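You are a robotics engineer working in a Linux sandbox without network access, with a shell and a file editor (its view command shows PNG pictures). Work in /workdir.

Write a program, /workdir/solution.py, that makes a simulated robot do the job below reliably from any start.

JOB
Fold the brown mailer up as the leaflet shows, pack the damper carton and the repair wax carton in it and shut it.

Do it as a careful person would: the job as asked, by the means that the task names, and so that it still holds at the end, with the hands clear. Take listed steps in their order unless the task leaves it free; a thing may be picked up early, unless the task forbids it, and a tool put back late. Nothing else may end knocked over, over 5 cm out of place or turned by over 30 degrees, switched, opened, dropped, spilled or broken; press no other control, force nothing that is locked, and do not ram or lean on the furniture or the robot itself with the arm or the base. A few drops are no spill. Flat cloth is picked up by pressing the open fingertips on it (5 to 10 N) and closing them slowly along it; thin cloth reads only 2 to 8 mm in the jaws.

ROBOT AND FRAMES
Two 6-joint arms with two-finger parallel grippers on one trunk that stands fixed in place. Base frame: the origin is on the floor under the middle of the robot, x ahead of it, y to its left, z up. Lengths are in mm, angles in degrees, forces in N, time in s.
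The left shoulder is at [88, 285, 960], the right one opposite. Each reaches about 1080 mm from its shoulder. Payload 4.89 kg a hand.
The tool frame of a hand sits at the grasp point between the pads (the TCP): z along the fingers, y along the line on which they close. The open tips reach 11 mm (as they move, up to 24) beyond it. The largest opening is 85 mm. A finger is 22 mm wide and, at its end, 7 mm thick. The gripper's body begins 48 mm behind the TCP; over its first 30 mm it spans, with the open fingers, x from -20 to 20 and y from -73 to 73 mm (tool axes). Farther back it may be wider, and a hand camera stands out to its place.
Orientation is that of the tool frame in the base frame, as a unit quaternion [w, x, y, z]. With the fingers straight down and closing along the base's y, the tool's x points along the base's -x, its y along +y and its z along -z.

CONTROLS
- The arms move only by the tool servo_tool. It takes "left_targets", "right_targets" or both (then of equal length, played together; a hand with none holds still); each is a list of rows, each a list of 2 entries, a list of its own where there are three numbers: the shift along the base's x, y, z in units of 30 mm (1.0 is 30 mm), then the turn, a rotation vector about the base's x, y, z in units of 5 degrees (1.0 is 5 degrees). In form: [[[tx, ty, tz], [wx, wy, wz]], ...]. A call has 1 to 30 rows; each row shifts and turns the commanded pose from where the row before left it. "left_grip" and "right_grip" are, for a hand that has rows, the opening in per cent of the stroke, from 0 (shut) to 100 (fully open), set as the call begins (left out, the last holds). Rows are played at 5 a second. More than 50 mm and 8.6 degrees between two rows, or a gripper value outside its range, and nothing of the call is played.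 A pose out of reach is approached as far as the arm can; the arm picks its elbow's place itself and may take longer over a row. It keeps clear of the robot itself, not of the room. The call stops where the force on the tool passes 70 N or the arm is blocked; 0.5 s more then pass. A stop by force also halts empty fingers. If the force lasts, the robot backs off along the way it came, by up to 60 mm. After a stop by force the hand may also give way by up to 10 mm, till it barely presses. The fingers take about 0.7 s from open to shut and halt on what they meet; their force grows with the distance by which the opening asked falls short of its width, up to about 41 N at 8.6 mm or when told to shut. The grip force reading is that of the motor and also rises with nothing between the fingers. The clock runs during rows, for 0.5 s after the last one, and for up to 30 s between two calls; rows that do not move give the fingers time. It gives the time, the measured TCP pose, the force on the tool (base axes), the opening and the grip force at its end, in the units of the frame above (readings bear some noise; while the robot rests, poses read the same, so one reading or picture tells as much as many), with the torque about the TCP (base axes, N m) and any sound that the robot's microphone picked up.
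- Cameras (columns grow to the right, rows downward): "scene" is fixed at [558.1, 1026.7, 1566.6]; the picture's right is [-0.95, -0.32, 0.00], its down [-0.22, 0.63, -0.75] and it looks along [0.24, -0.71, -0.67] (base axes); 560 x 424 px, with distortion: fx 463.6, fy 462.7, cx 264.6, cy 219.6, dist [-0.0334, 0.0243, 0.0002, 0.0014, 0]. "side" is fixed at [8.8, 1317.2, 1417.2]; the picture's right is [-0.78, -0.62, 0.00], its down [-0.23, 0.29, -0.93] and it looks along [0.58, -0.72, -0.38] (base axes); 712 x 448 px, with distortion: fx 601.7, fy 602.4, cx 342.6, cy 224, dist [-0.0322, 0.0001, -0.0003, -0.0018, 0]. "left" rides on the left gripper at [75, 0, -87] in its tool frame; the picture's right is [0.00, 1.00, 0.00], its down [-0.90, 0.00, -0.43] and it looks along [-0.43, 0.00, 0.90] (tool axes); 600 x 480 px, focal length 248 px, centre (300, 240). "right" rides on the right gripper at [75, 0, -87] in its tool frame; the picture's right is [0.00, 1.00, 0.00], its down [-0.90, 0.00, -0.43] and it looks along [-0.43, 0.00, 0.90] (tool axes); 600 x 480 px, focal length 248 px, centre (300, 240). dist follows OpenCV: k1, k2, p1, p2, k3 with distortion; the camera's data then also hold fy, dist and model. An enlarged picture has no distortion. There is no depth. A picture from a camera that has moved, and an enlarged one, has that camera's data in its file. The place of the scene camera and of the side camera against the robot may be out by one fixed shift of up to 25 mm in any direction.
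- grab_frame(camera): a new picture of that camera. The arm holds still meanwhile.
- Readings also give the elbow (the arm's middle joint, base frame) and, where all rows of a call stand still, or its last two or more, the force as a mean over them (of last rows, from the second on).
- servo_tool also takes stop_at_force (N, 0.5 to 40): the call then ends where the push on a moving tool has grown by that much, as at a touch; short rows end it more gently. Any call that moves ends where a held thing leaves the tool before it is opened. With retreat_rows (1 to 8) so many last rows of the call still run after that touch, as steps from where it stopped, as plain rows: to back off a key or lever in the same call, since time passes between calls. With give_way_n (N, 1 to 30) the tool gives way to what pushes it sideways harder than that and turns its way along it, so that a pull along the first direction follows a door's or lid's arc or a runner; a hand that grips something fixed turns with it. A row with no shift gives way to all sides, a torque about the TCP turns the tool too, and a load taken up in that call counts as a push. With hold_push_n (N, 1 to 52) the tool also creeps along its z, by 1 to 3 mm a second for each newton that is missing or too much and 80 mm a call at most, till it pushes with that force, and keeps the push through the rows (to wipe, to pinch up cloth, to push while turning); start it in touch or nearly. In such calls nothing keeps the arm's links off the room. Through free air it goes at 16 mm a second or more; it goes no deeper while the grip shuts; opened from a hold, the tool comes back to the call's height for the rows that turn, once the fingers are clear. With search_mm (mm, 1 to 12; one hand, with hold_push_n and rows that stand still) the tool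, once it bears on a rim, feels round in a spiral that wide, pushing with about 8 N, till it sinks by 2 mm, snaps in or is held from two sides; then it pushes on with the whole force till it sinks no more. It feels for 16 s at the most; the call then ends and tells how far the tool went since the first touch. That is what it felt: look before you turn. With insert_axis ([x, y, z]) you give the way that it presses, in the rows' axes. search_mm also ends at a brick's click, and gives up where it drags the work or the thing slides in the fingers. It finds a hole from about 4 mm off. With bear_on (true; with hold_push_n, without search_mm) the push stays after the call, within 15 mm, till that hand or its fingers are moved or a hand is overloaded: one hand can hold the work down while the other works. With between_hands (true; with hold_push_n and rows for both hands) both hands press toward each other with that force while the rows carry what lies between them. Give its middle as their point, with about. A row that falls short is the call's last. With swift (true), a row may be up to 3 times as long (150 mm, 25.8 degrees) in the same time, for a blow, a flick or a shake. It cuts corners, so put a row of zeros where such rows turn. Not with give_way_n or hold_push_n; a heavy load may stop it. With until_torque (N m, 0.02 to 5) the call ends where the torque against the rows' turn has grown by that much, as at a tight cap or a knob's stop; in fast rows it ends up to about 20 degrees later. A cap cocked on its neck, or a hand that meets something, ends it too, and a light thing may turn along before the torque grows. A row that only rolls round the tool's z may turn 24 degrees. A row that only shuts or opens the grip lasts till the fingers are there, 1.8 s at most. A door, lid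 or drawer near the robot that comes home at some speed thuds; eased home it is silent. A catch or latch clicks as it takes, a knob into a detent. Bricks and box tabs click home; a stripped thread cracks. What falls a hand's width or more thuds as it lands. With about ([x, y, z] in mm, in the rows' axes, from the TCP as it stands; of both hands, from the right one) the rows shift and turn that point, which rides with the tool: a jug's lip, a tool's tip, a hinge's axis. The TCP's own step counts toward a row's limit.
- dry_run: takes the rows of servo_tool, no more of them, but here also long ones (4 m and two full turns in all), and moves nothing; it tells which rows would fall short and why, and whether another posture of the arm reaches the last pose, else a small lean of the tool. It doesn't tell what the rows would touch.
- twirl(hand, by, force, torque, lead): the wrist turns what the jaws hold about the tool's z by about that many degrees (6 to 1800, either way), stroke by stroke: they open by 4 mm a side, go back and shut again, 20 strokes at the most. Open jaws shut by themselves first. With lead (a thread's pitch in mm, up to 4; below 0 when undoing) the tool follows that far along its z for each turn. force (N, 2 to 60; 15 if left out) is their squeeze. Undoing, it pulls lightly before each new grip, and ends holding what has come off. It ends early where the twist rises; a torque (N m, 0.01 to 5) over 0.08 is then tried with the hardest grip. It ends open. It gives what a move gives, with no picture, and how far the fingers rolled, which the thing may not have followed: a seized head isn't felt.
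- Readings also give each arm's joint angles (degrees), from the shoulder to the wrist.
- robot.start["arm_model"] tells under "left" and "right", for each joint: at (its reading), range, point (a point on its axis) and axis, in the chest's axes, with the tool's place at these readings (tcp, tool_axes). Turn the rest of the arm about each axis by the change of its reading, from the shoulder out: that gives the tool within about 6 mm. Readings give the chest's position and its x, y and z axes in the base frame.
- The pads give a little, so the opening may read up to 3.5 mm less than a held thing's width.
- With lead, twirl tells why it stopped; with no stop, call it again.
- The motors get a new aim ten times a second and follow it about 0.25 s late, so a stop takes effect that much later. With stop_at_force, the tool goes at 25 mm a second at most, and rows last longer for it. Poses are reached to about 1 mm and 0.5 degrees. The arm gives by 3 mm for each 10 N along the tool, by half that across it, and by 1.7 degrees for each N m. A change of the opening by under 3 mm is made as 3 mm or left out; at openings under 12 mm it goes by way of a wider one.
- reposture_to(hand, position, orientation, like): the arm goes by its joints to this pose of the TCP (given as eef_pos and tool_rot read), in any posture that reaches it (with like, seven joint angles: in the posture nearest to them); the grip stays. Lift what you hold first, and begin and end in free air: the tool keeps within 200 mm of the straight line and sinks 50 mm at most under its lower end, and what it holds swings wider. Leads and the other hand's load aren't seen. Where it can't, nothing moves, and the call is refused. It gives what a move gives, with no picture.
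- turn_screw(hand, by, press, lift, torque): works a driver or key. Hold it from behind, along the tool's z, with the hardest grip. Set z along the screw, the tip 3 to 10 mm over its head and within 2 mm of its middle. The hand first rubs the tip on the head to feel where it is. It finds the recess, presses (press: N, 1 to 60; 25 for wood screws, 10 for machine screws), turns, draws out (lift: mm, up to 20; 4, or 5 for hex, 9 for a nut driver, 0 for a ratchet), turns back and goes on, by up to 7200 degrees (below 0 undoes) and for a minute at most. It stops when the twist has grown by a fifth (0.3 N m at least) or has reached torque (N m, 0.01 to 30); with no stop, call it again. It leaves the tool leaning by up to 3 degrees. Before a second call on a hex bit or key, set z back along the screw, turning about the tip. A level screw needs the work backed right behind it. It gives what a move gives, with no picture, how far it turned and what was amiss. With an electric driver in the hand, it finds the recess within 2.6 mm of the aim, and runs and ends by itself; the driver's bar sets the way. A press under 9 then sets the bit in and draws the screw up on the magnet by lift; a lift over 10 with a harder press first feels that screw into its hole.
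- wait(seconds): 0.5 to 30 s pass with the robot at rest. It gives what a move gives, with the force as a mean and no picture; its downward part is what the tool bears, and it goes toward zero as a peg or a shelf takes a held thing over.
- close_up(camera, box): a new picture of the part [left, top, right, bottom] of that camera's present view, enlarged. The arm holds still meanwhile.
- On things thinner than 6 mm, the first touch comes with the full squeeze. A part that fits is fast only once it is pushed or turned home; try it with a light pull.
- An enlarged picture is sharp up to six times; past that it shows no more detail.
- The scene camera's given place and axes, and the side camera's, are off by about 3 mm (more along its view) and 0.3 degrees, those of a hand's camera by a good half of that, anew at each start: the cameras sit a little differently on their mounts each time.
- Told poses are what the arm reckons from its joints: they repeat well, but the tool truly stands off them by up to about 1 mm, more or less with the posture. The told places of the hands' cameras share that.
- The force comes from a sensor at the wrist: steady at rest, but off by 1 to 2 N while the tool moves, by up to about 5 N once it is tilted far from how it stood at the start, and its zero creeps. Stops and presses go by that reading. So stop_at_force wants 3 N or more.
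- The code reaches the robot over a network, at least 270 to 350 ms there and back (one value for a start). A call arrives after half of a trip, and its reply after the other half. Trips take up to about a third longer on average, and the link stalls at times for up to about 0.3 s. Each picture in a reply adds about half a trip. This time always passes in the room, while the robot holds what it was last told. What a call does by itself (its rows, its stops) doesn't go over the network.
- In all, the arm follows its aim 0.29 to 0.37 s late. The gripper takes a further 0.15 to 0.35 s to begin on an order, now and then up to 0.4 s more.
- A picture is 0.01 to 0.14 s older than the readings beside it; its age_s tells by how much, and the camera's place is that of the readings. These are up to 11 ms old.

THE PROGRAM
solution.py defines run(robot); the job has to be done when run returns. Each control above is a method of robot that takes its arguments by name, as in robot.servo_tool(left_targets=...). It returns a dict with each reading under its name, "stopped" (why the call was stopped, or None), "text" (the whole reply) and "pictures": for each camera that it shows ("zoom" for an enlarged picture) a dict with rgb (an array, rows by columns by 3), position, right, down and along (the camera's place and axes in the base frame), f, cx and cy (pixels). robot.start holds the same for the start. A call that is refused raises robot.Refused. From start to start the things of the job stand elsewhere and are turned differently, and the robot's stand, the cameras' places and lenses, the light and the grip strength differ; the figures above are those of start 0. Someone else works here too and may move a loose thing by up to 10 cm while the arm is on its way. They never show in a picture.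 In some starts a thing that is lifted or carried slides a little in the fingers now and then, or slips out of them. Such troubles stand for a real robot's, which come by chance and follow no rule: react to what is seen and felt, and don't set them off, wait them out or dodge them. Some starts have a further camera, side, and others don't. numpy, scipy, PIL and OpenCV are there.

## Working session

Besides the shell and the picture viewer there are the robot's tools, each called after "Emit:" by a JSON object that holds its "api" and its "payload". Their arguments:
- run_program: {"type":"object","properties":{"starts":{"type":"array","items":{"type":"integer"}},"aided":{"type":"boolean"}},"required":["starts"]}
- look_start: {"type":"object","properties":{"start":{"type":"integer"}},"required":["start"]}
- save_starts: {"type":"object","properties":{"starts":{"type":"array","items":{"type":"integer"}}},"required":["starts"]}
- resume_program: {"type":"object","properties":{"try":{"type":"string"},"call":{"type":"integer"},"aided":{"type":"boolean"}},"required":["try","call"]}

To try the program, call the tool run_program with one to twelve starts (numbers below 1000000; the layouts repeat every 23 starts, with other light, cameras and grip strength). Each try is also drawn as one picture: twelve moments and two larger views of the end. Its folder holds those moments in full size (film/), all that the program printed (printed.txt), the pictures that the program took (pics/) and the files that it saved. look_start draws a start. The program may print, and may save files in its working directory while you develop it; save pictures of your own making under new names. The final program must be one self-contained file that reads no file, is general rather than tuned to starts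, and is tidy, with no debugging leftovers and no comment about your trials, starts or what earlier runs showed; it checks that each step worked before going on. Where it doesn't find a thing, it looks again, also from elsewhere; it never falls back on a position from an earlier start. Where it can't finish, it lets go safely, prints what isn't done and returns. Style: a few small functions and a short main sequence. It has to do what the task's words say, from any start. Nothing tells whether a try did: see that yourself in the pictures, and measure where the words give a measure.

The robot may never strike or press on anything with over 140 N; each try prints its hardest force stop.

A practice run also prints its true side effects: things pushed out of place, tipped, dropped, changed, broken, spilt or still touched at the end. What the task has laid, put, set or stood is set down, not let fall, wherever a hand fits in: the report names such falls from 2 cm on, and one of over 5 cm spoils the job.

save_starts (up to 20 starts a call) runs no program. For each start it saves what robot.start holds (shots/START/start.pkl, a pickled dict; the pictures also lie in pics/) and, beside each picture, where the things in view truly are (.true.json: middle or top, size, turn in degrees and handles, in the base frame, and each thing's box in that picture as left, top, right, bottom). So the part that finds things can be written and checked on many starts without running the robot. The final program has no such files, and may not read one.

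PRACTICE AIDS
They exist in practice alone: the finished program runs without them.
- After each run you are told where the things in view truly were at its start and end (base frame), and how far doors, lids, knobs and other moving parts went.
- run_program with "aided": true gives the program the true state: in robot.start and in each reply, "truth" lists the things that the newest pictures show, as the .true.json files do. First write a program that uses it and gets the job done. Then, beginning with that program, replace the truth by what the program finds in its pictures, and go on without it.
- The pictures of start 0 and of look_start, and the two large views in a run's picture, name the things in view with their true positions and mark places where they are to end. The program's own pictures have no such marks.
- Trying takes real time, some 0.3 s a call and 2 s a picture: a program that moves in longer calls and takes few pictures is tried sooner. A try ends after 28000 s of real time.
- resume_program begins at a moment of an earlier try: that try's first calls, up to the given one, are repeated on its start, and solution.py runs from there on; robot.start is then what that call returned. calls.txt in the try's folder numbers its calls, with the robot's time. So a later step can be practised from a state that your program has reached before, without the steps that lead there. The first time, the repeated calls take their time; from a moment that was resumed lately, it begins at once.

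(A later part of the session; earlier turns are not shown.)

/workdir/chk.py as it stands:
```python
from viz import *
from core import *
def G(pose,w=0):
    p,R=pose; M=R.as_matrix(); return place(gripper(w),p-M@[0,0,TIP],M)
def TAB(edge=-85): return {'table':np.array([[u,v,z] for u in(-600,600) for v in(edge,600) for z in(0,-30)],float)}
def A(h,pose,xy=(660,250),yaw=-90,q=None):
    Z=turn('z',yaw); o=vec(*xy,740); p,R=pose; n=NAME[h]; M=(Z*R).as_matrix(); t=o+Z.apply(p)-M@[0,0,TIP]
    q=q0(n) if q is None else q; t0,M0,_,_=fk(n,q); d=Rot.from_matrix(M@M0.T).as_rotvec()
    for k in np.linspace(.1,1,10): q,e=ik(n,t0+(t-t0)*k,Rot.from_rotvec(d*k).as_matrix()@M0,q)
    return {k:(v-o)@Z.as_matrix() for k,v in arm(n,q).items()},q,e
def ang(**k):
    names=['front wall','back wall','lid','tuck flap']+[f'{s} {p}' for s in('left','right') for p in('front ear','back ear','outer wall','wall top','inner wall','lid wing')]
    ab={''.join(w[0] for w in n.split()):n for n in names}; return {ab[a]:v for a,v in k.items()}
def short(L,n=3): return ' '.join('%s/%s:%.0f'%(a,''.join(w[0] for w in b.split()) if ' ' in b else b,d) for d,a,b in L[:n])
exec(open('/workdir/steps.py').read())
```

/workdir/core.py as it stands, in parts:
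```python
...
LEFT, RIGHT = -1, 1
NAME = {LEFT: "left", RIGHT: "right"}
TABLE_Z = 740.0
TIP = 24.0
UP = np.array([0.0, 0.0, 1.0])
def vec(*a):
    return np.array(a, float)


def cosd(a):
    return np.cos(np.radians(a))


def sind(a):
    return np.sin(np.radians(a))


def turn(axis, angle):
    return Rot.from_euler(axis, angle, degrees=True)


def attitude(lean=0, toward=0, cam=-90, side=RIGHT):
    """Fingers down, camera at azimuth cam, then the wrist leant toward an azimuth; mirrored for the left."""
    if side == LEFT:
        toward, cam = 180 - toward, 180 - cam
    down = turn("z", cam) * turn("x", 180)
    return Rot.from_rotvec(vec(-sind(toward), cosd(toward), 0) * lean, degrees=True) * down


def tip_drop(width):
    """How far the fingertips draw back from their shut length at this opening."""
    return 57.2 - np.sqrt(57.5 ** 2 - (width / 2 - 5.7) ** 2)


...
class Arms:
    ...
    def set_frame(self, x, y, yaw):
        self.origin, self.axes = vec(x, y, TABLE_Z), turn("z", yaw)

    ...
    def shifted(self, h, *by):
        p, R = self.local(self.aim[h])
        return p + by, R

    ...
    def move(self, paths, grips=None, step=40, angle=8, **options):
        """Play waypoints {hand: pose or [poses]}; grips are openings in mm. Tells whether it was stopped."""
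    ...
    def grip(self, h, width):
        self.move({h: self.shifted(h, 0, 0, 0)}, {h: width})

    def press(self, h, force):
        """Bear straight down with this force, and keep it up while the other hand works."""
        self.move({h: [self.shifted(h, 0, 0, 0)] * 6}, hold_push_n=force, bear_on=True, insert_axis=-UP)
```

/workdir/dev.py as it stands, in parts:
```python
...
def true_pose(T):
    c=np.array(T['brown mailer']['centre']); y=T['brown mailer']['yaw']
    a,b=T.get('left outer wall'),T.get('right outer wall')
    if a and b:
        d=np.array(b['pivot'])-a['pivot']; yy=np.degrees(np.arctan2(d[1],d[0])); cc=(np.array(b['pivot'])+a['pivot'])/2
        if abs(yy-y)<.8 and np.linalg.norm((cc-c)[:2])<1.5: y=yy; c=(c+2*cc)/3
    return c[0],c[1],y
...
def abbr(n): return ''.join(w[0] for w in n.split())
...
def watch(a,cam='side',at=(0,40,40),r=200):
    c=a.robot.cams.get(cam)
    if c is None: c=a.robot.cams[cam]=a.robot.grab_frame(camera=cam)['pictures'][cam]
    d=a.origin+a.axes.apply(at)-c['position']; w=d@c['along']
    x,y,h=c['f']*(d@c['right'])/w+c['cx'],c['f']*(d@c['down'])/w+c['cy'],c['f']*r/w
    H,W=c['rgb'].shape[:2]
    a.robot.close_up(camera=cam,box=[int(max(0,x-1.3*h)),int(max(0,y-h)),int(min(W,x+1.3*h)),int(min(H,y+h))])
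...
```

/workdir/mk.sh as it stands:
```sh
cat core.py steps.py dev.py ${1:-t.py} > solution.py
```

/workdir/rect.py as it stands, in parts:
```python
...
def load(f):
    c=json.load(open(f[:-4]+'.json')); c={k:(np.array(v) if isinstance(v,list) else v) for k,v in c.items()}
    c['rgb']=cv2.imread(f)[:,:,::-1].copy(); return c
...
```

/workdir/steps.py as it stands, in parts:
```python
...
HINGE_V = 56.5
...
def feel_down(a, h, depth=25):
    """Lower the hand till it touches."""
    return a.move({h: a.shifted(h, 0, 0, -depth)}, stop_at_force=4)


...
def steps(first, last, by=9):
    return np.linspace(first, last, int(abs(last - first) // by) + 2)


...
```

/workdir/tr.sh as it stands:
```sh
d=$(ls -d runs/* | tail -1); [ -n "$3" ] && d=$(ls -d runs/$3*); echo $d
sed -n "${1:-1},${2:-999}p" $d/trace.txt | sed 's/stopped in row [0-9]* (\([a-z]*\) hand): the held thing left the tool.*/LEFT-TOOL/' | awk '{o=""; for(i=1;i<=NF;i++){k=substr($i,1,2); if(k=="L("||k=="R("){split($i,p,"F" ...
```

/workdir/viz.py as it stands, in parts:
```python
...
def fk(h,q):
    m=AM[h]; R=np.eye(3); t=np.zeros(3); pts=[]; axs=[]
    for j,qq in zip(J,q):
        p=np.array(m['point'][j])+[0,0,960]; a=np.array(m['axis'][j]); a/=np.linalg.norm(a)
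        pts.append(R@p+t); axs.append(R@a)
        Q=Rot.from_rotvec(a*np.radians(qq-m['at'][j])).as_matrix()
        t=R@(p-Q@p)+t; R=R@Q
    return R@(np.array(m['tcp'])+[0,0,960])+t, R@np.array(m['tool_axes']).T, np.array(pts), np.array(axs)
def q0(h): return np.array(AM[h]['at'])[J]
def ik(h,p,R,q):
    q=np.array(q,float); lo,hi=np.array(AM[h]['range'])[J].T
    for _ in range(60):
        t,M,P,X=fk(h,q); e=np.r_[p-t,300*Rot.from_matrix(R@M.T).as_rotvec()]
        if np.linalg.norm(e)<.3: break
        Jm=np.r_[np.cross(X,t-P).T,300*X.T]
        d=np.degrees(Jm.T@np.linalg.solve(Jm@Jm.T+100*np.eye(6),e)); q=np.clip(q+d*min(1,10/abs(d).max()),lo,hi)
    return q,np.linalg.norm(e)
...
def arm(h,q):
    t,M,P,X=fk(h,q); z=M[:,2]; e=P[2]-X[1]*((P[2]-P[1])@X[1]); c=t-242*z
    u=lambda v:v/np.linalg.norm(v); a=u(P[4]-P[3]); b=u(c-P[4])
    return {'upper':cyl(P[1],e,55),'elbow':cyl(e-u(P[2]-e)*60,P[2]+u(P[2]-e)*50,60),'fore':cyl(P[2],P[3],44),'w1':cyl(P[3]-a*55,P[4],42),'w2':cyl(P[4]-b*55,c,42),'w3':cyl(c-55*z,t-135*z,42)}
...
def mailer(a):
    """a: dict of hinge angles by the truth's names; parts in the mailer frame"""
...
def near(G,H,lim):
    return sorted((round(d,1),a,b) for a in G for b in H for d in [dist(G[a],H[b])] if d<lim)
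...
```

```bash
cd /workdir; python3 - <<'E'
import json,glob,numpy as np
for s in range(23):
    T={}
    for f in glob.glob(f'shots/{s}/**/*.true.json',recursive=True):
        d=json.load(open(f)); d=d if isinstance(d,list) else d.get('things',d.get('truth'))
        for t in d: T[t['name']]=t
    o='%2d M%s y%d |'%(s,[round(x) for x in T['brown mailer']['centre'][:2]],T['brown mailer']['yaw'])
    for k in sorted(T):
        if 'carton' in k or 'board' in k:
            t=T[k]; c=t['centre']; o+=' %s(%d,%d)y%d r%d'%(k[:3],c[0],c[1],t['yaw'],np.hypot(c[0]-60,c[1]+420))+('' if t['size'] in([95,48,19],[105,36,17],[140,170,12]) else str(t['size']))
    print(o)
E
sed -n 25,48p viz.py
```

```text
 0 M[696, 297] y-98 | dam(871,-158)y136 r852 rep(816,-216)y136 r783
 1 M[758, 210] y-114 | dam(665,-166)y-60 r656 rep(734,-126)y-60 r735 spa(693,-150)y-60 r688
 2 M[752, 47] y-77 | dam(800,-305)y87 r748 rep(720,-300)y87 r670 spa(768,-303)y87 r717
 3 M[700, 196] y-80 | dam(794,-120)y-151 r792 rep(833,-190)y-151 r806 spa(810,-148)y-151 r797
 4 M[678, 264] y-86 | dam(870,-144)y158 r855 rep(840,-218)y158 r805
 5 M[726, 61] y-61 | dam(783,-276)y121 r737 rep(714,-317)y121 r662 spa(755,-292)y121 r706
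 6 M[757, 228] y-123 | dam(752,-182)y114 r731 rep(679,-214)y114 r652 spa(723,-195)y114 r700
 7 M[775, 204] y-126 | dam(780,-50)y143 r809 rep(732,-114)y143 r738 spa(761,-75)y143 r781
 8 M[723, 146] y-103 | dam(864,-259)y7 r819 rep(854,-179)y7 r829 spa(860,-227)y7 r822
 9 M[709, 235] y-90 | dam(816,-109)y84 r817 rep(737,-101)y84 r748
10 M[759, 68] y-76 | dam(779,-310)y54 r727 rep(714,-263)y54 r672 spa(753,-291)y54 r704
11 M[787, 192] y-72 | dam(763,-160)y-80 r749 rep(841,-145)y-80 r828 spa(794,-154)y-80 r780
12 M[732, 288] y-94 | dam(756,-120)y-32 r757 rep(798,-52)y-32 r824 spa(773,-93)y-32 r784
13 M[729, 207] y-86 | dam(871,-185)y66 r844 rep(798,-152)y66 r785
14 M[751, 13] y-69 | dam(786,-311)y-176 r734 rep(792,-391)y-176 r732 spa(789,-343)y-176 r733
15 M[769, 134] y-64 | dam(803,-259)y-17 r760 rep(826,-182)y-17 r802
16 M[749, 210] y-93 | dam(713,-159)y-51 r703 rep(775,-108)y-51 r780 spa(738,-139)y-51 r733
17 M[780, 240] y-107 | dam(890,-60)y-112 r904 rep(964,-90)y-112 r962
18 M[750, 272] y-127 | dam(896,-110)y128 r891 rep(833,-159)y128 r815
19 M[776, 98] y-117 | dam(947,-240)y82 r905 rep(868,-229)y82 r830 spa(915,-236)y82 r874
20 M[774, 100] y-137 | dam(745,-256)y134 r704 rep(687,-311)y134 r636 spa(722,-278)y134 r677
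21 M[780, 290] y-105 | dam(816,-165)y-5 r797 rep(824,-85)y-5 r834 spa(819,-133)y-5 r811
22 M[765, 313] y-118 | dam(776,-101)y3 r783 rep(771,-21)y3 r815 spa(774,-69)y3 r795
def cyl(a,b,r,n=12):
    d=(b-a)/np.linalg.norm(b-a); x=np.cross(d,[.3,.5,.8]); x/=np.linalg.norm(x); y=np.cross(d,x)
    c=np.array([x*np.cos(t)+y*np.sin(t) for t in np.arange(n)*2*np.pi/n])*r
    return np.r_[a+c,b+c]
def arm(h,q):
    t,M,P,X=fk(h,q); z=M[:,2]; e=P[2]-X[1]*((P[2]-P[1])@X[1]); c=t-242*z
    u=lambda v:v/np.linalg.norm(v); a=u(P[4]-P[3]); b=u(c-P[4])
    return {'upper':cyl(P[1],e,55),'elbow':cyl(e-u(P[2]-e)*60,P[2]+u(P[2]-e)*50,60),'fore':cyl(P[2],P[3],44),'w1':cyl(P[3]-a*55,P[4],42),'w2':cyl(P[4]-b*55,c,42),'w3':cyl(c-55*z,t-135*z,42)}
def tipz(w): return np.sqrt(57.5**2-(w/2-5.7)**2)-33
def prism(yz,hx): return np.array([[s*hx,y,z] for y,z in yz for s in(-1,1)],float)
def gripper(w):
    T=tipz(w); g={}; a=w/2; k=1-w/85; dy,dz=62-6.5*k,-87.6+23.8*k
    for s,n in((1,'+'),(-1,'-')):
        f=lambda L:[(s*y,z) for y,z in L]
        g['pad'+n]=prism(f([(a,T),(a+7.3,T),(a+7.3,T-37.5),(a,T-37.5)]),11)
        g['fol'+n]=prism(f([(a+7,T-6),(a+11,T-6),(a+13,T-9),(a+14,T-38),(a+14,T-50),(a+2,T-48),(a+2,T-37)]),7.5)
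        g['lnk'+n]=prism(f([(a+13,T-41),(a+2,T-46),(8,-80),(19,-80)]),19.5)
        g['cpl'+n]=prism(f([(a+23,T-45),(a+30.5,T-48),(dy+6,dz),(dy,dz-7),(31,-90),(a+15,T-54)]),13.5)
    g['base']=cyl(np.array([0,0,-138.]),np.array([0,0,-85.]),39); g['palm']=prism([(-38,-90),(38,-90),(25,-60),(-25,-60)],19)
    c=np.array([75,0,-87.]); al=np.array([-.43,0,.9]); dn=np.array([-.9,0,-.43])
    g['cam']=np.array([c+al*i+dn*j+[0,k,0] for i in(0,-26) for j in(-13,13) for k in(-14,14)])
    g['blk']=np.array([[x,y,z] for x in(-38,-57) for y in(-14,14) for z in(-78,-112)],float)
    g['stalk']=cyl(np.array([35,0,-112.]),c-al*14,6,6)
    return g
```

```bash
cd /workdir; cat >> steps.py <<'E'


BITE = 9.0


def grip_attitude(lean, back=0):
    return turn("x", -back) * attitude(lean, 0, 0)


def pick(a, carton, lean):
    """Take a carton by the top of its long sides, with a light grip."""
    x, y, yaw, (_, width, _), top = carton
    a.set_frame(x, y, yaw)
    R = grip_attitude(lean)
    a.move({RIGHT: [(vec(0, 0, z), R) for z in (130, top + 25)]}, {RIGHT: width + 20})
    spot = vec(0, 0, top - BITE) + R.apply(UP) * tip_drop(width)
    a.move({RIGHT: (spot, R)}, step=12)
    a.move({RIGHT: [(spot, R)] * 4}, {RIGHT: width - 3})
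    a.move({RIGHT: (spot + UP * 75, R)}, step=20)


def put_in(a, width, v, back, lean):
    """Lower the held carton into the mailer as far as the hand fits in, and let it go."""
    R = grip_attitude(lean, back)
    spot = vec(0, v, 23) + R.apply(UP) * tip_drop(width)
    a.move({RIGHT: [(vec(150, v - 10, 110), R), (spot + [0, -6, 70], R), (spot + UP * 40, R)]}, step=25)
    a.move({RIGHT: (spot, R)}, step=10)
    a.move({RIGHT: [(spot, R)] * 3}, {RIGHT: width + 7})
    a.move({RIGHT: [(spot + UP * 40, R), (spot + [0, -10, 90], R)]}, step=20)


def push_back(a):
    """Slide the carton that lies in the middle of the mailer to its back wall."""
    first, last = attitude(8, 90), attitude(12, -90)
    a.move({RIGHT: [(vec(0, -38, 105), first), (vec(0, -38, 50), first)]}, {RIGHT: 0})
    a.move({RIGHT: [(vec(0, -38, 10), first), (vec(0, -25, 10), attitude()), (vec(0, 6, 10), last)]}, step=10, angle=4)
    a.move({RIGHT: [(vec(0, -5, 10), last), (vec(0, -20, 100), last)]}, step=25)
E
cat > /tmp/c.py <<'E'
import sys; sys.path.insert(0,'/workdir')
from chk import *
B=mailer(ang(fw=89,bw=90,l=-8,lfe=90,rfe=90,lbe=90,rbe=90,low=90,row=90,lwt=82,rwt=82,liw=97,riw=97))
for lean in(0,25):
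  for w,v,back in((43,0,-5),(43,-3,-3),(55,-11,0),(55,-9,0),(55,-11,4)):
    R=grip_attitude(lean,back); p=vec(0,v,23)+R.apply(UP)*tip_drop(w)
    print(lean,w,v,back,short(near(G((p,R),w),B,6),5))
for p in[(vec(0,-38,10),attitude(8,90)),(vec(0,-25,10),attitude()),(vec(0,6,10),attitude(12,-90)),(vec(0,-38,50),attitude(8,90))]: print(short(near(G(p),B,10),5))
E
python3 /tmp/c.py
```

```text
0 43 0 -5 cpl+/fw:2
0 43 -3 -3 cpl+/fw:4
0 55 -11 0 fol+/fw:4 lnk+/fw:5 cpl+/fw:5
0 55 -9 0 cpl+/fw:4 fol+/fw:6
0 55 -11 4 cpl-/lid:1 fol+/fw:5 cpl-/bw:5
25 43 0 -5 cpl+/fw:0 cpl-/lid:4
25 43 -3 -3 cpl+/fw:0 cpl-/lid:4
25 55 -11 0 cpl+/fw:0 fol+/fw:3 lnk+/fw:4
25 55 -9 0 cpl+/fw:0 cpl-/lid:4 cpl-/bw:5 fol+/fw:5
25 55 -11 4 cpl+/fw:0 cpl-/lid:0 cpl-/bw:3 fol+/fw:4
lnk+/fw:4 lnk-/fw:4 pad+/floor:5 pad-/floor:5 pad+/fw:6
pad+/floor:7 pad-/floor:7
pad+/floor:4 pad-/floor:4
pad+/fw:7 pad-/fw:7
```

```bash
cd /workdir; cat >> dev.py <<'E'
def true_carton(r,name):
    t=r.T[name]; c=t['centre']; yaw=t['yaw']
    if vec(cosd(yaw),sind(yaw))@(vec(60,-420)-c[:2])<0: yaw+=180
    return c[0],c[1],yaw,t['size'],c[2]+t['size'][2]/2-TABLE_Z
def angles(r): return {abbr(k):round(v['now']) for k,v in r.T.items() if 'now' in v and abs(v['now'])>2}
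E
cat > t.py <<'E'
def main(a,r):
    def fix(set=True):
        watch(a,'scene',(0,0,30),170)
        if set: a.set_frame(*true_pose(r.T))
    a.set_frame(665,235,-90); fix(); M=true_pose(r.T)
    pick(a,true_carton(r,'repair wax carton'),0); a.set_frame(*M); put_in(a,36,-2,-3,0); push_back(a); fix(); M=true_pose(r.T)
    pick(a,true_carton(r,'damper carton'),0); a.set_frame(*M); put_in(a,48,-10,0,0)
    a.move({RIGHT:(vec(230,-60,150),attitude())}); fix()
E
./mk.sh
```

```text
(no output)
```

Emit:
{"api": "resume_program", "payload": {"try": "runs/037_start9", "call": 116, "aided": true}}

```text
start 9: the program ran to its end; ended at 374 s after 24 calls; force stops 0; side effects: none; picture: runs/038_start9/film.png
truly, at the start (base frame, mm): brown mailer middle [709.0, 235.0, 741.0], turned -90.0 degrees; damper carton middle [816.0, -109.0, 761.0], turned 84.0 degrees; brown mailer inside top [713.0, 235.0, 743.0], turned -90.0 degrees; repair wax carton middle [737.0, -101.0, 760.0], turned 84.0 degrees; brown mailer left front ear middle [622.0, 350.0, 741.0], turned to -0.0 degrees (shut 90.0, open 0.0); brown mailer front wall middle [621.0, 235.0, 741.0], turned to 0.0 degrees (shut 90.0, open 0.0); brown mailer left outer wall middle [708.0, 360.0, 741.0], turned to -0.0 degrees (shut 90.0, open 0.0); brown mailer left wall top middle [708.0, 395.0, 741.0], turned to 0.0 degrees (shut 90.0, open 0.0); brown mailer left inner wall middle [708.0, 429.0, 741.0], turned to 0.0 degrees (shut 90.0, open 0.0); brown mailer right front ear middle [622.0, 120.0, 741.0], turned to -0.0 degrees (shut 90.0, open 0.0); brown mailer left back ear middle [795.0, 350.0, 741.0], turned to 0.0 degrees (shut 90.0, open 0.0); brown mailer back wall middle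 [797.0, 235.0, 741.0], turned to -0.0 degrees (shut 90.0, open 0.0); brown mailer right outer wall middle [709.0, 110.0, 741.0], turned to -0.0 degrees (shut 90.0, open 0.0); brown mailer right wall top middle [709.0, 75.0, 741.0], turned to 0.0 degrees (shut 90.0, open 0.0); brown mailer right back ear middle [796.0, 120.0, 741.0], turned to 0.0 degrees (shut 90.0, open 0.0); brown mailer right inner wall middle [709.0, 41.0, 741.0], turned to 0.0 degrees (shut 90.0, open 0.0)
truly, at the end (base frame, mm): brown mailer middle [667.0, 236.0, 741.0], turned -91.0 degrees; damper carton middle [655.0, 236.0, 761.0], turned 89.0 degrees; brown mailer inside top [671.0, 236.0, 743.0], turned -91.0 degrees; repair wax carton middle [697.0, 235.0, 751.0], turned 89.0 degrees; brown mailer left wall top middle [668.0, 326.0, 805.0], turned to 83.0 degrees (shut 90.0, open 0.0); brown mailer left front ear middle [636.0, 326.0, 772.0], turned to 89.5 degrees (shut 90.0, open 0.0); brown mailer left lid wing middle [736.0, 340.0, 859.0], turned to 0.0 degrees (shut 90.0, open 0.0); brown mailer left outer wall middle [668.0, 329.0, 773.0], turned to 89.6 degrees (shut 90.0, open 0.0); brown mailer left inner wall middle [668.0, 322.0, 774.0], turned to 96.3 degrees (shut 90.0, open 0.0); brown mailer left back ear middle [699.0, 326.0, 772.0], turned to 89.5 degrees (shut 90.0, open 0.0); brown mailer right wall top middle [665.0, 146.0, 805.0], turned to 81.0 degrees (shut 90.0, open 0.0); brown mailer right lid wing middle [733.0, 130.0, 859.0], turned to 0.0 degrees (shut 90.0, open 0.0); brown mailer front wall middle [610.0, 237.0, 773.0], turned to 89.2 degrees (shut 90.0, open 0.0); brown mailer right front ear middle [634.0, 146.0, 772.0], turned to 89.5 degrees (shut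 90.0, open 0.0); brown mailer right outer wall middle [665.0, 142.0, 773.0], turned to 89.6 degrees (shut 90.0, open 0.0); brown mailer right inner wall middle [666.0, 150.0, 775.0], turned to 98.3 degrees (shut 90.0, open 0.0)
truly, parts that move: brown mailer left front ear turns from 90 (shut) to 0 (open) degrees: -0 at the start, -0 to 89.5 on the way, 89.5 at the end; brown mailer front wall turns from 90 (shut) to 0 (open) degrees: 0 at the start, 0 to 89.2 on the way, 89.2 at the end; brown mailer left outer wall turns from 90 (shut) to 0 (open) degrees: -0 at the start, -0 to 89.6 on the way, 89.6 at the end; brown mailer left wall top turns from 90 (shut) to 0 (open) degrees: 0 at the start, 0 to 83 on the way, 83 at the end; brown mailer left inner wall turns from 90 (shut) to 0 (open) degrees: 0 at the start, 0 to 96.3 on the way, 96.3 at the end; brown mailer right front ear turns from 90 (shut) to 0 (open) degrees: -0 at the start, -0 to 89.8 on the way, 89.5 at the end; brown mailer left back ear turns from 90 (shut) to 0 (open) degrees: 0 at the start, 0 to 89.5 on the way, 89.5 at the end; brown mailer back wall turns from 90 (shut) to 0 (open) degrees: -0 at the start, -0 to 89.5 on the way, 89.5 at the end
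```

```bash
cd /workdir; ./tr.sh | cut -c1-170
```

```text
runs/038_start9
1 watch dam:344,151,21 y174 t0 rep:336,72,20 y174 t0 lwt=83 rfe=90 row=90 riw=98 lfe=90 rbe=90 low=90 liw=96 l=-11 lbe=90 tf=1 fw=89 M=-1,-3,1y-1t0
2 watch
3 pick R(0,0,54)w57 bw=90 M=-327,-110,1y5t0
4 pick R(0,0,19)w57
5 pick R(0,0,19)w36
6 pick R(0,0,94)w36 rep:0,0,95 y180 t0
7 put_in R(0,-2,62)w36 rep:0,-3,63 y181 t3 M=0,0,1y-0t0
8 put_in R(0,-2,21)w36 rep:0,-2,23 y181 t3
9 put_in R(1,-2,21)w43 rep:0,-2,11 y180 t0
10 put_in R(0,-12,112)w43
11 push_back R(1,-38,50)
12 push_back R(1,6,10) rep:1,34,11 y181 t0 M=0,5,1y-0t0
13 push_back R(1,-20,100)
14 watch rwt=81
15 pick R(1,1,55)w68 M=-328,-184,1y5t0
16 pick R(1,1,19)w68
17 pick R(1,1,19)w48 dam:0,1,21 y180 t0
18 pick R(1,0,94)w48 dam:0,0,96 y180 t0
19 put_in R(0,-10,61)w48 dam:0,-11,64 y180 t0 M=0,0,1y-0t0
20 put_in R(0,-10,24)w48F1,-3,7 dam:0,-11,28 y180 t3
21 put_in R(0,-10,24)w55 dam:0,-12,21 y180 t22 rep:1,30,11 y180 t0
22 put_in R(0,-20,107)w55
23 main R(230,-60,150)w55
24 watch
```

```bash
cd /workdir; cat >> steps.py <<'E'


def steady(a, h):
    """Hold the mailer down by the outer edge of a side wall, clear of the lid."""
    R = attitude(20, 0, 0, h)
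    p = vec(h * 96, -8, 66) + R.apply(UP) * tip_drop(70)
    a.move({h: [(p + [h * 70, 0, 70], R), (p + UP * 30, R), (p + UP * 7, R)]}, {h: 70})
    feel_down(a, h)
    a.press(h, 18)


def withdraw(a, h):
    a.move({h: [a.shifted(h, 0, 0, 20), a.shifted(h, h * 110, -20, 70)]})
E
sed -i 's/(vec(0, 6, 10), last)\]/(vec(0, 9, 10), last)]/' steps.py
cat > t.py <<'E'
def main(a,r):
    def fix(set=True):
        watch(a,'scene',(0,0,30),170)
        if set: a.set_frame(*true_pose(r.T))
    a.set_frame(665,235,-90); fix(); M=true_pose(r.T); steady(a,LEFT)
    pick(a,true_carton(r,'repair wax carton'),0); a.set_frame(*M); put_in(a,36,-2,-3,0); push_back(a); fix(); M=true_pose(r.T)
    pick(a,true_carton(r,'damper carton'),0); a.set_frame(*M); put_in(a,48,-11,0,0)
    a.move({RIGHT:(vec(230,-60,150),attitude())}); fix()
E
./mk.sh
```

```text
(no output)
```

Emit:
{"api": "resume_program", "payload": {"try": "runs/037_start9", "call": 116, "aided": true}}

```text
start 9: the program ran to its end; ended at 380 s after 28 calls; force stops 0; side effects: sm mailer left roll is still touched; picture: runs/039_start9/film.png
truly, at the start (base frame, mm): brown mailer middle [709.0, 235.0, 741.0], turned -90.0 degrees; damper carton middle [816.0, -109.0, 761.0], turned 84.0 degrees; brown mailer inside top [713.0, 235.0, 743.0], turned -90.0 degrees; repair wax carton middle [737.0, -101.0, 760.0], turned 84.0 degrees; brown mailer left front ear middle [622.0, 350.0, 741.0], turned to -0.0 degrees (shut 90.0, open 0.0); brown mailer front wall middle [621.0, 235.0, 741.0], turned to 0.0 degrees (shut 90.0, open 0.0); brown mailer left outer wall middle [708.0, 360.0, 741.0], turned to -0.0 degrees (shut 90.0, open 0.0); brown mailer left wall top middle [708.0,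 395.0, 741.0], turned to 0.0 degrees (shut 90.0, open 0.0); brown mailer left inner wall middle [708.0, 429.0, 741.0], turned to 0.0 degrees (shut 90.0, open 0.0); brown mailer right front ear middle [622.0, 120.0, 741.0], turned to -0.0 degrees (shut 90.0, open 0.0); brown mailer left back ear middle [795.0, 350.0, 741.0], turned to 0.0 degrees (shut 90.0, open 0.0); brown mailer back wall middle [797.0, 235.0, 741.0], turned to -0.0 degrees (shut 90.0, open 0.0); brown mailer right outer wall middle [709.0, 110.0, 741.0], turned to -0.0 degrees (shut 90.0, open 0.0); brown mailer right wall top middle [709.0, 75.0, 741.0], turned to 0.0 degrees (shut 90.0, open 0.0); brown mailer right back ear middle [796.0, 120.0, 741.0], turned to 0.0 degrees (shut 90.0, open 0.0); brown mailer right inner wall middle [709.0, 41.0, 741.0], turned to 0.0 degrees (shut 90.0, open 0.0)
truly, at the end (base frame, mm): brown mailer middle [663.0, 236.0, 741.0], turned -91.0 degrees; damper carton middle [677.0, 44.0, 749.0], turned 88.0 degrees; brown mailer inside top [667.0, 236.0, 743.0], turned -91.0 degrees; repair wax carton middle [699.0, 236.0, 751.0], turned 90.0 degrees; brown mailer left wall top middle [664.0, 326.0, 805.0], turned to 83.0 degrees (shut 90.0, open 0.0); brown mailer left outer wall middle [664.0, 330.0, 773.0], turned to 89.6 degrees (shut 90.0, open 0.0); brown mailer left inner wall middle [664.0, 323.0, 774.0], turned to 96.3 degrees (shut 90.0, open 0.0); brown mailer left back ear middle [696.0, 326.0, 772.0], turned to 89.5 degrees (shut 90.0, open 0.0); brown mailer left lid wing middle [732.0, 341.0, 859.0], turned to 0.0 degrees (shut 90.0, open 0.0); brown mailer front wall middle [606.0, 237.0, 773.0], turned to 89.4 degrees (shut 90.0, open 0.0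); brown mailer back wall middle [720.0, 236.0, 773.0], turned to 89.6 degrees (shut 90.0, open 0.0); brown mailer lid middle [731.0, 235.0, 858.0], turned to -10.9 degrees (shut 90.0, open 0.0); brown mailer tuck flap middle [747.0, 235.0, 940.0], turned to 0.7 degrees (shut 90.0, open 0.0); brown mailer right wall top middle [662.0, 146.0, 805.0], turned to 81.0 degrees (shut 90.0, open 0.0); brown mailer right lid wing middle [729.0, 130.0, 859.0], turned to 0.0 degrees (shut 90.0, open 0.0); brown mailer right inner wall middle [662.0, 150.0, 775.0], turned to 98.3 degrees (shut 90.0, open 0.0)
truly, parts that move: brown mailer left front ear turns from 90 (shut) to 0 (open) degrees: -0 at the start, -0 to -0 on the way, -0 at the end; brown mailer front wall turns from 90 (shut) to 0 (open) degrees: 0 at the start, 0 to 89.4 on the way, 89.4 at the end; brown mailer left outer wall turns from 90 (shut) to 0 (open) degrees: -0 at the start, -0 to 89.6 on the way, 89.6 at the end; brown mailer left wall top turns from 90 (shut) to 0 (open) degrees: 0 at the start, 0 to 83 on the way, 83 at the end; brown mailer left inner wall turns from 90 (shut) to 0 (open) degrees: 0 at the start, 0 to 96.3 on the way, 96.3 at the end; brown mailer right front ear turns from 90 (shut) to 0 (open) degrees: -0 at the start, -0 to 89.5 on the way, 89.5 at the end; brown mailer left back ear turns from 90 (shut) to 0 (open) degrees: 0 at the start, 0 to 89.5 on the way, 89.5 at the end; brown mailer back wall turns from 90 (shut) to 0 (open) degrees: -0 at the start, -0 to 89.6 on the way, 89.6 at the end
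```

```bash
cd /workdir; ./tr.sh | cut -c1-170
```

```text
runs/039_start9
1 watch dam:344,151,21 y174 t0 rep:336,72,20 y174 t0 rwt=81 lwt=83 rfe=90 row=90 riw=98 rbe=90 low=90 liw=96 l=-11 tf=1 M=-1,-3,1y-1t0
2 watch
3 steady L(-93,-8,67)w70 fw=89 bw=90 M=0,0,1y-0t0
4 feel_down L(-93,-8,58)w70
5 steady L(-94,-8,56)w72F1,-2,19 M=0,0,3y-0t1
6 pick L(-420,-126,56)w72F1,-2,17 R(0,0,54)w56 M=-327,-110,2y5t1
7 pick L(-420,-126,56)w72F1,-2,17 R(0,0,19)w56
8 pick L(-420,-126,56)w72F1,-2,17 R(1,-1,19)w36 rep:0,-1,20 y180 t0
9 pick L(-420,-126,56)w72F1,-2,16 R(0,0,94)w36 rep:-1,0,96 y180 t0 M=-327,-110,2y5t0
10 put_in L(-94,-7,56)w72F1,-2,17 R(0,-2,62)w36 rep:0,-3,63 y181 t3 M=0,1,2y-0t0
11 put_in L(-94,-7,56)w72F1,-2,17 R(1,-2,22)w36 rep:0,-3,24 y181 t3
12 put_in L(-94,-7,56)w71F1,-2,17 R(0,-2,22)w43 rep:0,-2,12 y181 t0
13 put_in L(-94,-7,56)w71F2,-1,17 R(0,-12,112)w43
14 push_back L(-94,-7,56)w72F2,-2,18 R(1,-38,51)
15 push_back L(-94,-7,56)w72F1,-1,18 R(1,9,10) rep:0,37,12 y181 t0
16 push_back L(-94,-7,56)w72F1,-1,18 R(1,-20,101)
17 watch
18 pick L(-420,-205,56)w72F1,-1,19 R(1,0,56)w68 M=-327,-188,2y5t0
19 pick L(-420,-205,56)w72F1,-1,19 R(1,0,19)w68
20 pick L(-420,-205,56)w72F1,-1,19 R(0,0,20)w48 dam:0,0,22 y180 t0
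21 pick L(-420,-205,56)w72F1,-1,18 R(1,0,94)w48 dam:0,0,96 y180 t0
22 put_in L(-94,-8,56)w72F0,-2,18 R(151,-20,110)w45 dam:192,16,9 y179 t0 rep:0,36,11 y181 t0 M=0,0,1y-0t0 !heard: thud | LEFT-TOOL
23 put_in L(-94,-8,56)w72F1,-2,19 R(0,-10,60)w45 rep:0,36,12 y181 t0 M=0,0,2y-0t0
24 put_in L(-94,-8,56)w72F1,-1,18 R(0,-12,21)w45
25 put_in L(-94,-8,56)w72F0,-1,18 R(0,-11,21)w55
26 put_in L(-94,-8,56)w72F1,-1,18 R(0,-21,110)w55
27 main L(-94,-8,56)w72F0,-1,18 R(230,-60,150)w55 rep:0,36,11 y181 t0 M=0,0,1y-0t0
28 watch
```

```bash
cd /workdir
cat >> steps.py <<'E'


LID_HINGE = vec(0, HINGE_V, 64.5)
LID = 108.5


def on_lid(swing, pose):
    """A pose given for the upright lid, from its hinge, when the lid has swung forward by this angle."""
    return LID_HINGE + turn("x", swing).apply(pose[0]), turn("x", swing) * pose[1]


def flap_arc(swing, first, last, out=0):
    def pose(t):
        return on_lid(swing, (UP * LID + turn("x", t).apply([57 + out, 0, 32 + out / 2]), turn("x", t) * attitude(65, 0, 180)))
    return [pose(t) for t in steps(first, last)]


def fold_flap(a, swing):
    """Pinch the tuck flap from the side and twist it over."""
    a.move({RIGHT: [(vec(230, 0, 260), attitude(30, 0, -135)), flap_arc(swing, 0, 0, 60)[0], flap_arc(swing, 0, 0)[0]]}, {RIGHT: 65})
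    a.move({RIGHT: flap_arc(swing, 0, 0) * 3}, {RIGHT: 0})
    a.move({RIGHT: flap_arc(swing, 0, 140) + flap_arc(swing, 140, 140) * 20 + flap_arc(swing, 140, 80)}, angle=5)
    a.move({RIGHT: flap_arc(swing, 80, 80) * 2}, {RIGHT: 30})
    a.move({RIGHT: [flap_arc(swing, 80, 80, 70)[0], (vec(250, 0, 230), attitude(45, 0, -135))]})


def wing_pose(h, swing, u, v, fork):
    """The leading corner of the front finger's pad at u, v before the lid; the other finger is behind it."""
    R = attitude(45, 0, 180, h)
    return on_lid(swing, (vec(h * (u + 7.8), v + fork / 2, 38) + R.apply(UP) * tip_drop(fork), R))


def fold_wing(a, h, swing):
    """Sweep the wing forward with one finger, then squeeze it against the lid."""
    arc = [(112, 35), (112, 10), (112, -12), (102, -28), (86, -38), (70, -38), (56, -32)]
    way = [wing_pose(h, swing, u, v, 50) for u, v in arc]
    clear = wing_pose(h, swing, 190, 35, 50)
    a.move({h: [(clear[0] + UP * 50, clear[1]), clear, way[0]]}, {h: 50})
    a.move({h: way[1:]}, step=8)
    a.move({h: [wing_pose(h, swing, 48, -22, 26)] * 2}, {h: 26}, step=4)
    a.move({h: [wing_pose(h, swing, 46, -14, 17)] * 20}, {h: 17}, step=4)
    a.move({h: [wing_pose(h, swing, 60, -38, 50), wing_pose(h, swing, 150, -38, 50)]}, {h: 50}, step=10)
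E
cat > /tmp/c.py <<'E'
import sys; sys.path.insert(0,'/workdir')
from chk import *
def B(**k): return mailer(ang(**{**dict(fw=89,bw=90,l=-11,lfe=90,rfe=90,lbe=90,rbe=90,low=90,row=90,lwt=82,rwt=82,liw=97,riw=97),**k}))
def follow(h,poses,xy):
    Z=turn('z',-90); o=vec(*xy,740); n=NAME[h]; q=q0(n); out=[]
    for p,R in poses:
        M=(Z*R).as_matrix(); t=o+Z.apply(p)-M@[0,0,TIP]; t0,M0,_,_=fk(n,q); d=Rot.from_matrix(M@M0.T).as_rotvec()
        for k in np.linspace(.05,1,20): q,e=ik(n,t0+(t-t0)*k,Rot.from_rotvec(d*k).as_matrix()@M0,q)
        zmin=min(v[:,2].min() for k,v in arm(n,q).items())-740
        out.append((np.round(q).astype(int).tolist(),round(float(np.max(e)),1),round(zmin)))
    return out
for xy in((665,235),(715,150)):
    P=[(vec(230,-60,150),attitude()),(vec(230, 0, 260), attitude(30, 0, -135)), flap_arc(-11, 0, 0, 60)[0]]+[flap_arc(-11,t,t)[0] for t in(0,45,90,140)]+[flap_arc(-11, 80, 80, 70)[0],(vec(250, 0, 230), attitude(45, 0, -135)),wing_pose(RIGHT,-11,190,35,50),wing_pose(RIGHT,-11,46,-14,17)]
    for o in follow(RIGHT,P,xy): print(o)
    print(follow(LEFT,[(vec(-230,-60,150),attitude()),wing_pose(LEFT,-11,190,35,50),wing_pose(LEFT,-11,46,-14,17)],xy))
for t in(0,90,120,140): print(t,short(near(G(flap_arc(-11,t,t)[0],3),B(tf=t),4),6))
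for (u,v,w,t) in((112,10,50,0),(102,-28,50,60),(70,-38,50,110),(56,-32,50,130),(46,-14,17,160)): print(t,short(near(G(wing_pose(RIGHT,-11,u,v,w),w),B(tf=80,rlw=t),6),6))
E
python3 /tmp/c.py
```

```text
([27, 32, 83, 115, 90, 27], 0.0, 191)
([14, 26, 82, 117, 61, 61], 0.2, 196)
([13, 49, 69, 134, 26, 120], 0.0, 179)
([17, 55, 64, 143, 27, 129], 0.0, 176)
([20, 54, 79, 189, 39, 116], 0.1, 139)
([22, 64, 78, 226, 46, 96], 0.1, 40)
([21, 84, 52, 248, 43, 71], 0.2, -79)
([16, 54, 94, 225, 40, 99], 0.2, 75)
([8, 26, 93, 128, 46, 56], 0.0, 196)
([10, 56, 62, 117, 44, 104], 0.2, 168)
([21, 57, 61, 128, 45, 120], 0.0, 175)
[([-19, 14, 109, 123, 90, -19], 0.1, 207), ([-24, 52, 62, 83, 54, 60], 0.0, 169), ([-16, 40, 84, 99, 50, 70], 0.1, 184)]
([18, 31, 85, 115, 90, 18], 0.0, 192)
([6, 28, 79, 110, 60, 52], 0.2, 195)
([6, 50, 64, 115, 25, 104], 0.0, 179)
([10, 54, 62, 127, 25, 114], 0.0, 177)
([12, 53, 79, 182, 33, 108], 0.1, 145)
([13, 64, 78, 224, 38, 94], 0.1, 39)
([12, 85, 48, 250, 35, 77], 0.2, -77)
([7, 54, 93, 221, 31, 95], 0.3, 75)
([0, 29, 88, 116, 45, 45], 0.0, 194)
([4, 59, 54, 106, 44, 95], 0.2, 168)
([14, 57, 59, 120, 44, 110], 0.0, 175)
[([-9, 20, 101, 121, 90, -9], 0.1, 201), ([-17, 56, 54, 85, 51, 68], 0.0, 169), ([-8, 46, 74, 102, 47, 79], 0.1, 181)]
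0 pad-/tf:0 pad+/tf:0
90 pad+/tf:0 pad-/tf:0
120 pad+/tf:0 pad-/tf:0
140 cpl-/rlw:0 pad+/tf:0 pad-/tf:0
0 fol-/rlw:0 lnk-/rlw:0 pad-/rlw:1
60 pad-/rlw:0 fol-/rlw:2
110 pad-/rlw:0
130 pad-/rlw:0
160 pad-/rlw:0 pad+/lid:2 pad+/rlw:2 lnk+/lid:3 lnk+/rlw:3 fol+/lid:4
```

```bash
cd /workdir; python3 - <<'E'
s=open('steps.py').read()
i=s.index('def flap_arc('); j=s.index('def wing_pose(')
s=s[:i]+'''def flap_pose(swing, t, r=28):
    return on_lid(swing, (UP * LID + turn("x", t).apply([20, 0, r]), turn("x", t) * attitude(0, 0, 0)))


def fold_flap(a, swing):
    """Pinch the tuck flap from above and twist it over."""
    a.move({RIGHT: [(vec(150, 20, 280), attitude(0, 0, -45)), flap_pose(swing, 0, 85), flap_pose(swing, 0)]}, {RIGHT: 75})
    a.move({RIGHT: [flap_pose(swing, 0)] * 3}, {RIGHT: 0})
    twist = [flap_pose(np.interp(t, [40, 130], [swing, -32]), t) for t in steps(0, 130)]
    a.move({RIGHT: twist + twist[-1:] * 40 + [flap_pose(-22, 100), flap_pose(-12, 78)]}, angle=5)
    a.move({RIGHT: [flap_pose(-12, 78)] * 2}, {RIGHT: 30})
    a.move({RIGHT: [flap_pose(-12, 78, 90), (vec(170, -30, 250), attitude(20, -45, 0))]})


'''+s[j:]
s=s.replace('R = attitude(45, 0, 180, h)','R = attitude(45, 0, 0, h)')
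open('steps.py','w').write(s)
E
cat > /tmp/c.py <<'E'
import sys; sys.path.insert(0,'/workdir')
from chk import *
def B(**k): return mailer(ang(**{**dict(fw=89,bw=90,l=-11,lfe=90,rfe=90,lbe=90,rbe=90,low=90,row=90,lwt=82,rwt=82,liw=97,riw=97),**k}))
def follow(h,poses,xy,pr=True):
    Z=turn('z',-90); o=vec(*xy,740); n=NAME[h]; q=q0(n); out=[]
    for p,R in poses:
        M=(Z*R).as_matrix(); t=o+Z.apply(p)-M@[0,0,TIP]; t0,M0,_,_=fk(n,q); d=Rot.from_matrix(M@M0.T).as_rotvec()
        for k in np.linspace(.05,1,20): q,e=ik(n,t0+(t-t0)*k,Rot.from_rotvec(d*k).as_matrix()@M0,q)
        Ar={k:(v-o)@Z.as_matrix() for k,v in arm(n,q).items()}
        if pr: print(np.round(q).astype(int).tolist(),round(float(np.max(e)),1),short(near({**Ar,**G((p,R))},{**TAB(-90),**({'fw':B()['front wall']})},80),2))
    return Ar
if __name__=='__main__':
  for xy in((665,235),(715,150)):
    P=[(vec(230,-60,150),attitude()),(vec(150, 20, 280), attitude(0, 0, -45))]+[flap_pose(np.interp(t,[40,130],[-11,-32]),t) for t in(0,45,90,130)]+[flap_pose(-12,78,90),(vec(170, -30, 250), attitude(20, -45, 0)),wing_pose(RIGHT,-11,190,35,50),wing_pose(RIGHT,-11,46,-14,17)]
    follow(RIGHT,P,xy)
    follow(LEFT,[(vec(-230,-60,150),attitude()),wing_pose(LEFT,-11,190,35,50),wing_pose(LEFT,-11,46,-14,17)],xy)
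  for (u,v,w,t) in((112,10,50,0),(102,-28,50,60),(70,-38,50,110),(56,-32,50,130),(46,-14,17,160)): print(t,short(near(G(wing_pose(RIGHT,-11,u,v,w),w),B(tf=80,rlw=t),12),9))
E
python3 /tmp/c.py
```

```text
[27, 32, 83, 115, 90, 27] 0.0 
[29, 45, 41, 86, 90, -16] 0.0 
[28, 112, 2, -66, 85, -54] 938.7 fore/table:0 w3/table:0
[41, 40, 122, -66, 111, -54] 719.9 cpl+/fw:73
[46, 69, 83, -66, 131, -68] 529.1 w1/table:49 lnk-/fw:60
[45, 112, 2, -66, 134, -95] 507.3 fore/table:10 w1/table:27
[50, 60, 95, -66, 134, -64] 526.4 fol+/fw:61 lnk+/fw:63
[28, 6, 157, -66, 84, -61] 772.3 
[10, 45, 129, -66, 44, -76] 755.7 pad-/table:79
[21, 50, 120, -66, 45, -60] 712.5 lnk+/fw:66 lnk-/fw:76
[-19, 14, 109, 123, 90, -19] 0.1 
[-24, 52, 62, 83, 54, -120] 0.0 pad+/table:79
[-16, 40, 84, 99, 50, -110] 0.1 lnk-/fw:66 lnk+/fw:76
[18, 31, 85, 115, 90, 18] 0.0 
[22, 43, 44, 88, 90, -23] 0.3 
[22, 112, 2, -66, 86, -58] 932.1 fore/table:0 w3/table:0
[34, 38, 125, -66, 108, -60] 703.4 cpl+/fw:73
[38, 65, 90, -66, 125, -73] 500.7 lnk-/fw:60 pad+/fw:68
[38, 97, 35, -66, 128, -96] 394.9 fore/table:12 w1/table:28
[42, 56, 102, -66, 128, -70] 494.3 fol+/fw:61 elbow/table:62
[19, 4, 159, -66, 82, -70] 777.4 
[4, 42, 132, -66, 44, -85] 797.0 pad-/table:79
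[14, 46, 125, -66, 44, -70] 744.2 lnk+/fw:66 lnk-/fw:76
[-9, 20, 101, 121, 90, -9] 0.1 
[-17, 56, 54, 85, 51, -112] 0.0 pad+/table:79
[-8, 46, 75, 102, 47, -101] 0.1 lnk-/fw:66 lnk+/fw:76
0 fol+/rlw:0 lnk+/rlw:0 pad+/rlw:1
60 pad+/rlw:0 fol+/rlw:2
110 pad+/rlw:0 fol+/rlw:9 pad-/lid:11 pad-/rlw:12
130 pad+/rlw:0 fol+/rlw:9
160 pad+/rlw:0 pad-/lid:2 pad-/rlw:2 lnk-/lid:3 lnk-/rlw:3 fol-/lid:4 fol-/rlw:4 fol+/rlw:8 lnk+/rlw:10
```

```bash
cd /workdir; python3 - <<'E'
s=open('steps.py').read()
i=s.index('def flap_pose('); j=s.index('def wing_pose(')
s=s[:i]+'''def flap_pose(swing, t, r=28):
    return on_lid(swing, (UP * LID + turn("x", t).apply([-20, 0, r]), turn("x", t) * attitude(0, 0, 0, LEFT)))


def fold_flap(a, swing):
    """Pinch the tuck flap from above and twist it over."""
    a.move({LEFT: [(vec(-150, 40, 250), attitude(10, 0, 0, LEFT)), flap_pose(swing, 0, 85), flap_pose(swing, 0)]}, {LEFT: 75})
    a.move({LEFT: [flap_pose(swing, 0)] * 3}, {LEFT: 0})
    twist = [flap_pose(np.interp(t, [40, 130], [swing, -32]), t) for t in steps(0, 130)]
    a.move({LEFT: twist + twist[-1:] * 40 + [flap_pose(-22, 100), flap_pose(-12, 78)]}, angle=5)
    a.move({LEFT: [flap_pose(-12, 78)] * 2}, {LEFT: 30})
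    a.move({LEFT: [flap_pose(-12, 78, 90), (vec(-60, -30, 260), attitude(20, -90, 0, LEFT))]})


'''+s[j:]
open('steps.py','w').write(s)
E
cat > /tmp/d.py <<'E'
exec(open('/tmp/c.py').read().split('if __name__')[0])
for xy in((665,235),(665,150),(715,150)):
    P=[(vec(-230,-60,150),attitude()),wing_pose(LEFT,-11,190,35,50),wing_pose(LEFT,-11,46,-14,17),(vec(-150, 40, 250), attitude(10, 0, 0, LEFT)),flap_pose(-11,0,85)]+[flap_pose(np.interp(t,[40,130],[-11,-32]),t) for t in(0,45,90,130)]+[flap_pose(-12,78,90),(vec(-60, -30, 260), attitude(20, -90, 0, LEFT))]
    follow(LEFT,P,xy); print()
E
python3 /tmp/d.py
```

```text
[-19, 14, 109, 123, 90, -19] 0.1 
[-24, 52, 62, 83, 54, -120] 0.0 pad+/table:79
[-16, 40, 84, 99, 50, -110] 0.1 lnk-/fw:66 lnk+/fw:76
[-13, 21, 84, 103, 80, -103] 0.1 
[2, 39, 54, 82, 90, -88] 0.2 
[2, 38, 63, 90, 90, -88] 0.0 
[3, 21, 110, 163, 92, -87] 0.0 cpl-/fw:73
[4, 39, 121, 227, 94, -88] 0.2 lnk+/fw:60 w3/fw:67
[4, 65, 105, 268, 94, -91] 0.2 w1/table:21 w2/table:25
[5, 28, 132, 227, 94, -88] 0.0 fol-/fw:61 lnk-/fw:63
[-1, 4, 111, 135, 90, -91] 0.0 

[-10, 14, 109, 123, 90, -10] 0.1 
[-18, 49, 68, 90, 51, -114] 0.0 pad+/table:79
[-9, 40, 85, 106, 47, -102] 0.1 lnk-/fw:66 lnk+/fw:76
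[-5, 22, 83, 104, 80, -95] 0.1 
[9, 43, 47, 79, 88, -81] 0.3 
[9, 42, 57, 88, 88, -81] 0.0 
[12, 24, 104, 161, 97, -80] 0.0 cpl-/fw:73
[14, 41, 115, 222, 103, -84] 0.2 lnk+/fw:60 w3/fw:67
[15, 66, 99, 263, 104, -92] 0.2 w1/table:0 fore/table:25
[17, 31, 126, 222, 105, -83] 0.0 fol-/fw:61 lnk-/fw:63
[9, 8, 107, 135, 93, -82] 0.0 

[-9, 20, 101, 121, 90, -9] 0.1 
[-17, 56, 54, 85, 51, -112] 0.0 pad+/table:79
[-8, 46, 75, 102, 47, -101] 0.1 lnk-/fw:66 lnk+/fw:76
[-5, 28, 73, 101, 80, -95] 0.1 
[8, 53, 28, 70, 88, -82] 0.0 
[8, 50, 42, 81, 88, -82] 0.0 
[11, 29, 96, 158, 96, -81] 0.0 cpl-/fw:73
[13, 44, 107, 217, 102, -85] 0.2 lnk+/fw:60 w3/fw:67
[13, 68, 91, 257, 103, -92] 0.2 w1/table:0 w2/table:25
[15, 34, 119, 218, 104, -84] 0.3 fol-/fw:61 lnk-/fw:63
[8, 14, 99, 133, 93, -83] 0.0 upper/table:78
```

```bash
cd /workdir; sed -i 's/np.interp(t, \[40, 130\], \[swing, -32\]), t) for t in steps(0, 130)/np.interp(t, [50, 125], [swing, -42]), t) for t in steps(0, 125)/; s/\[flap_pose(-22, 100), flap_pose(-12, 78)\]/[flap_pose(-25, 98), flap_pose(-12, 72)]/; s/flap_pose(-12, 78/flap_pose(-12, 72/g' steps.py
sed -i 's/np.interp(t,\[40,130\],\[-11,-32\]),t) for t in(0,45,90,130)/np.interp(t,[50,125],[-11,-42]),t) for t in(125,)/' /tmp/d.py; python3 /tmp/d.py | grep -E "w1|w2|fore"
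cat > t.py <<'E'
def main(a,r):
    def fix(set=True):
        watch(a,'scene',(0,0,80),200)
        if set: a.set_frame(*true_pose(r.T))
        print(a.robot.n,angles(r))
    a.set_frame(663,236,-91); fix()
    fold_wing(a,RIGHT,-11); fix(0)
    withdraw(a,LEFT); steady(a,RIGHT)
    fold_wing(a,LEFT,-11); fix(0)
    fold_flap(a,-11); fix(0)
E
./mk.sh
```

```text
[4, 55, 111, 249, 94, -90] 0.0 w2/table:55 w3/fw:63
[14, 57, 105, 245, 104, -88] 0.0 w1/table:50 w2/table:55
[13, 59, 97, 239, 103, -88] 0.0 w1/table:53 w2/table:55
```

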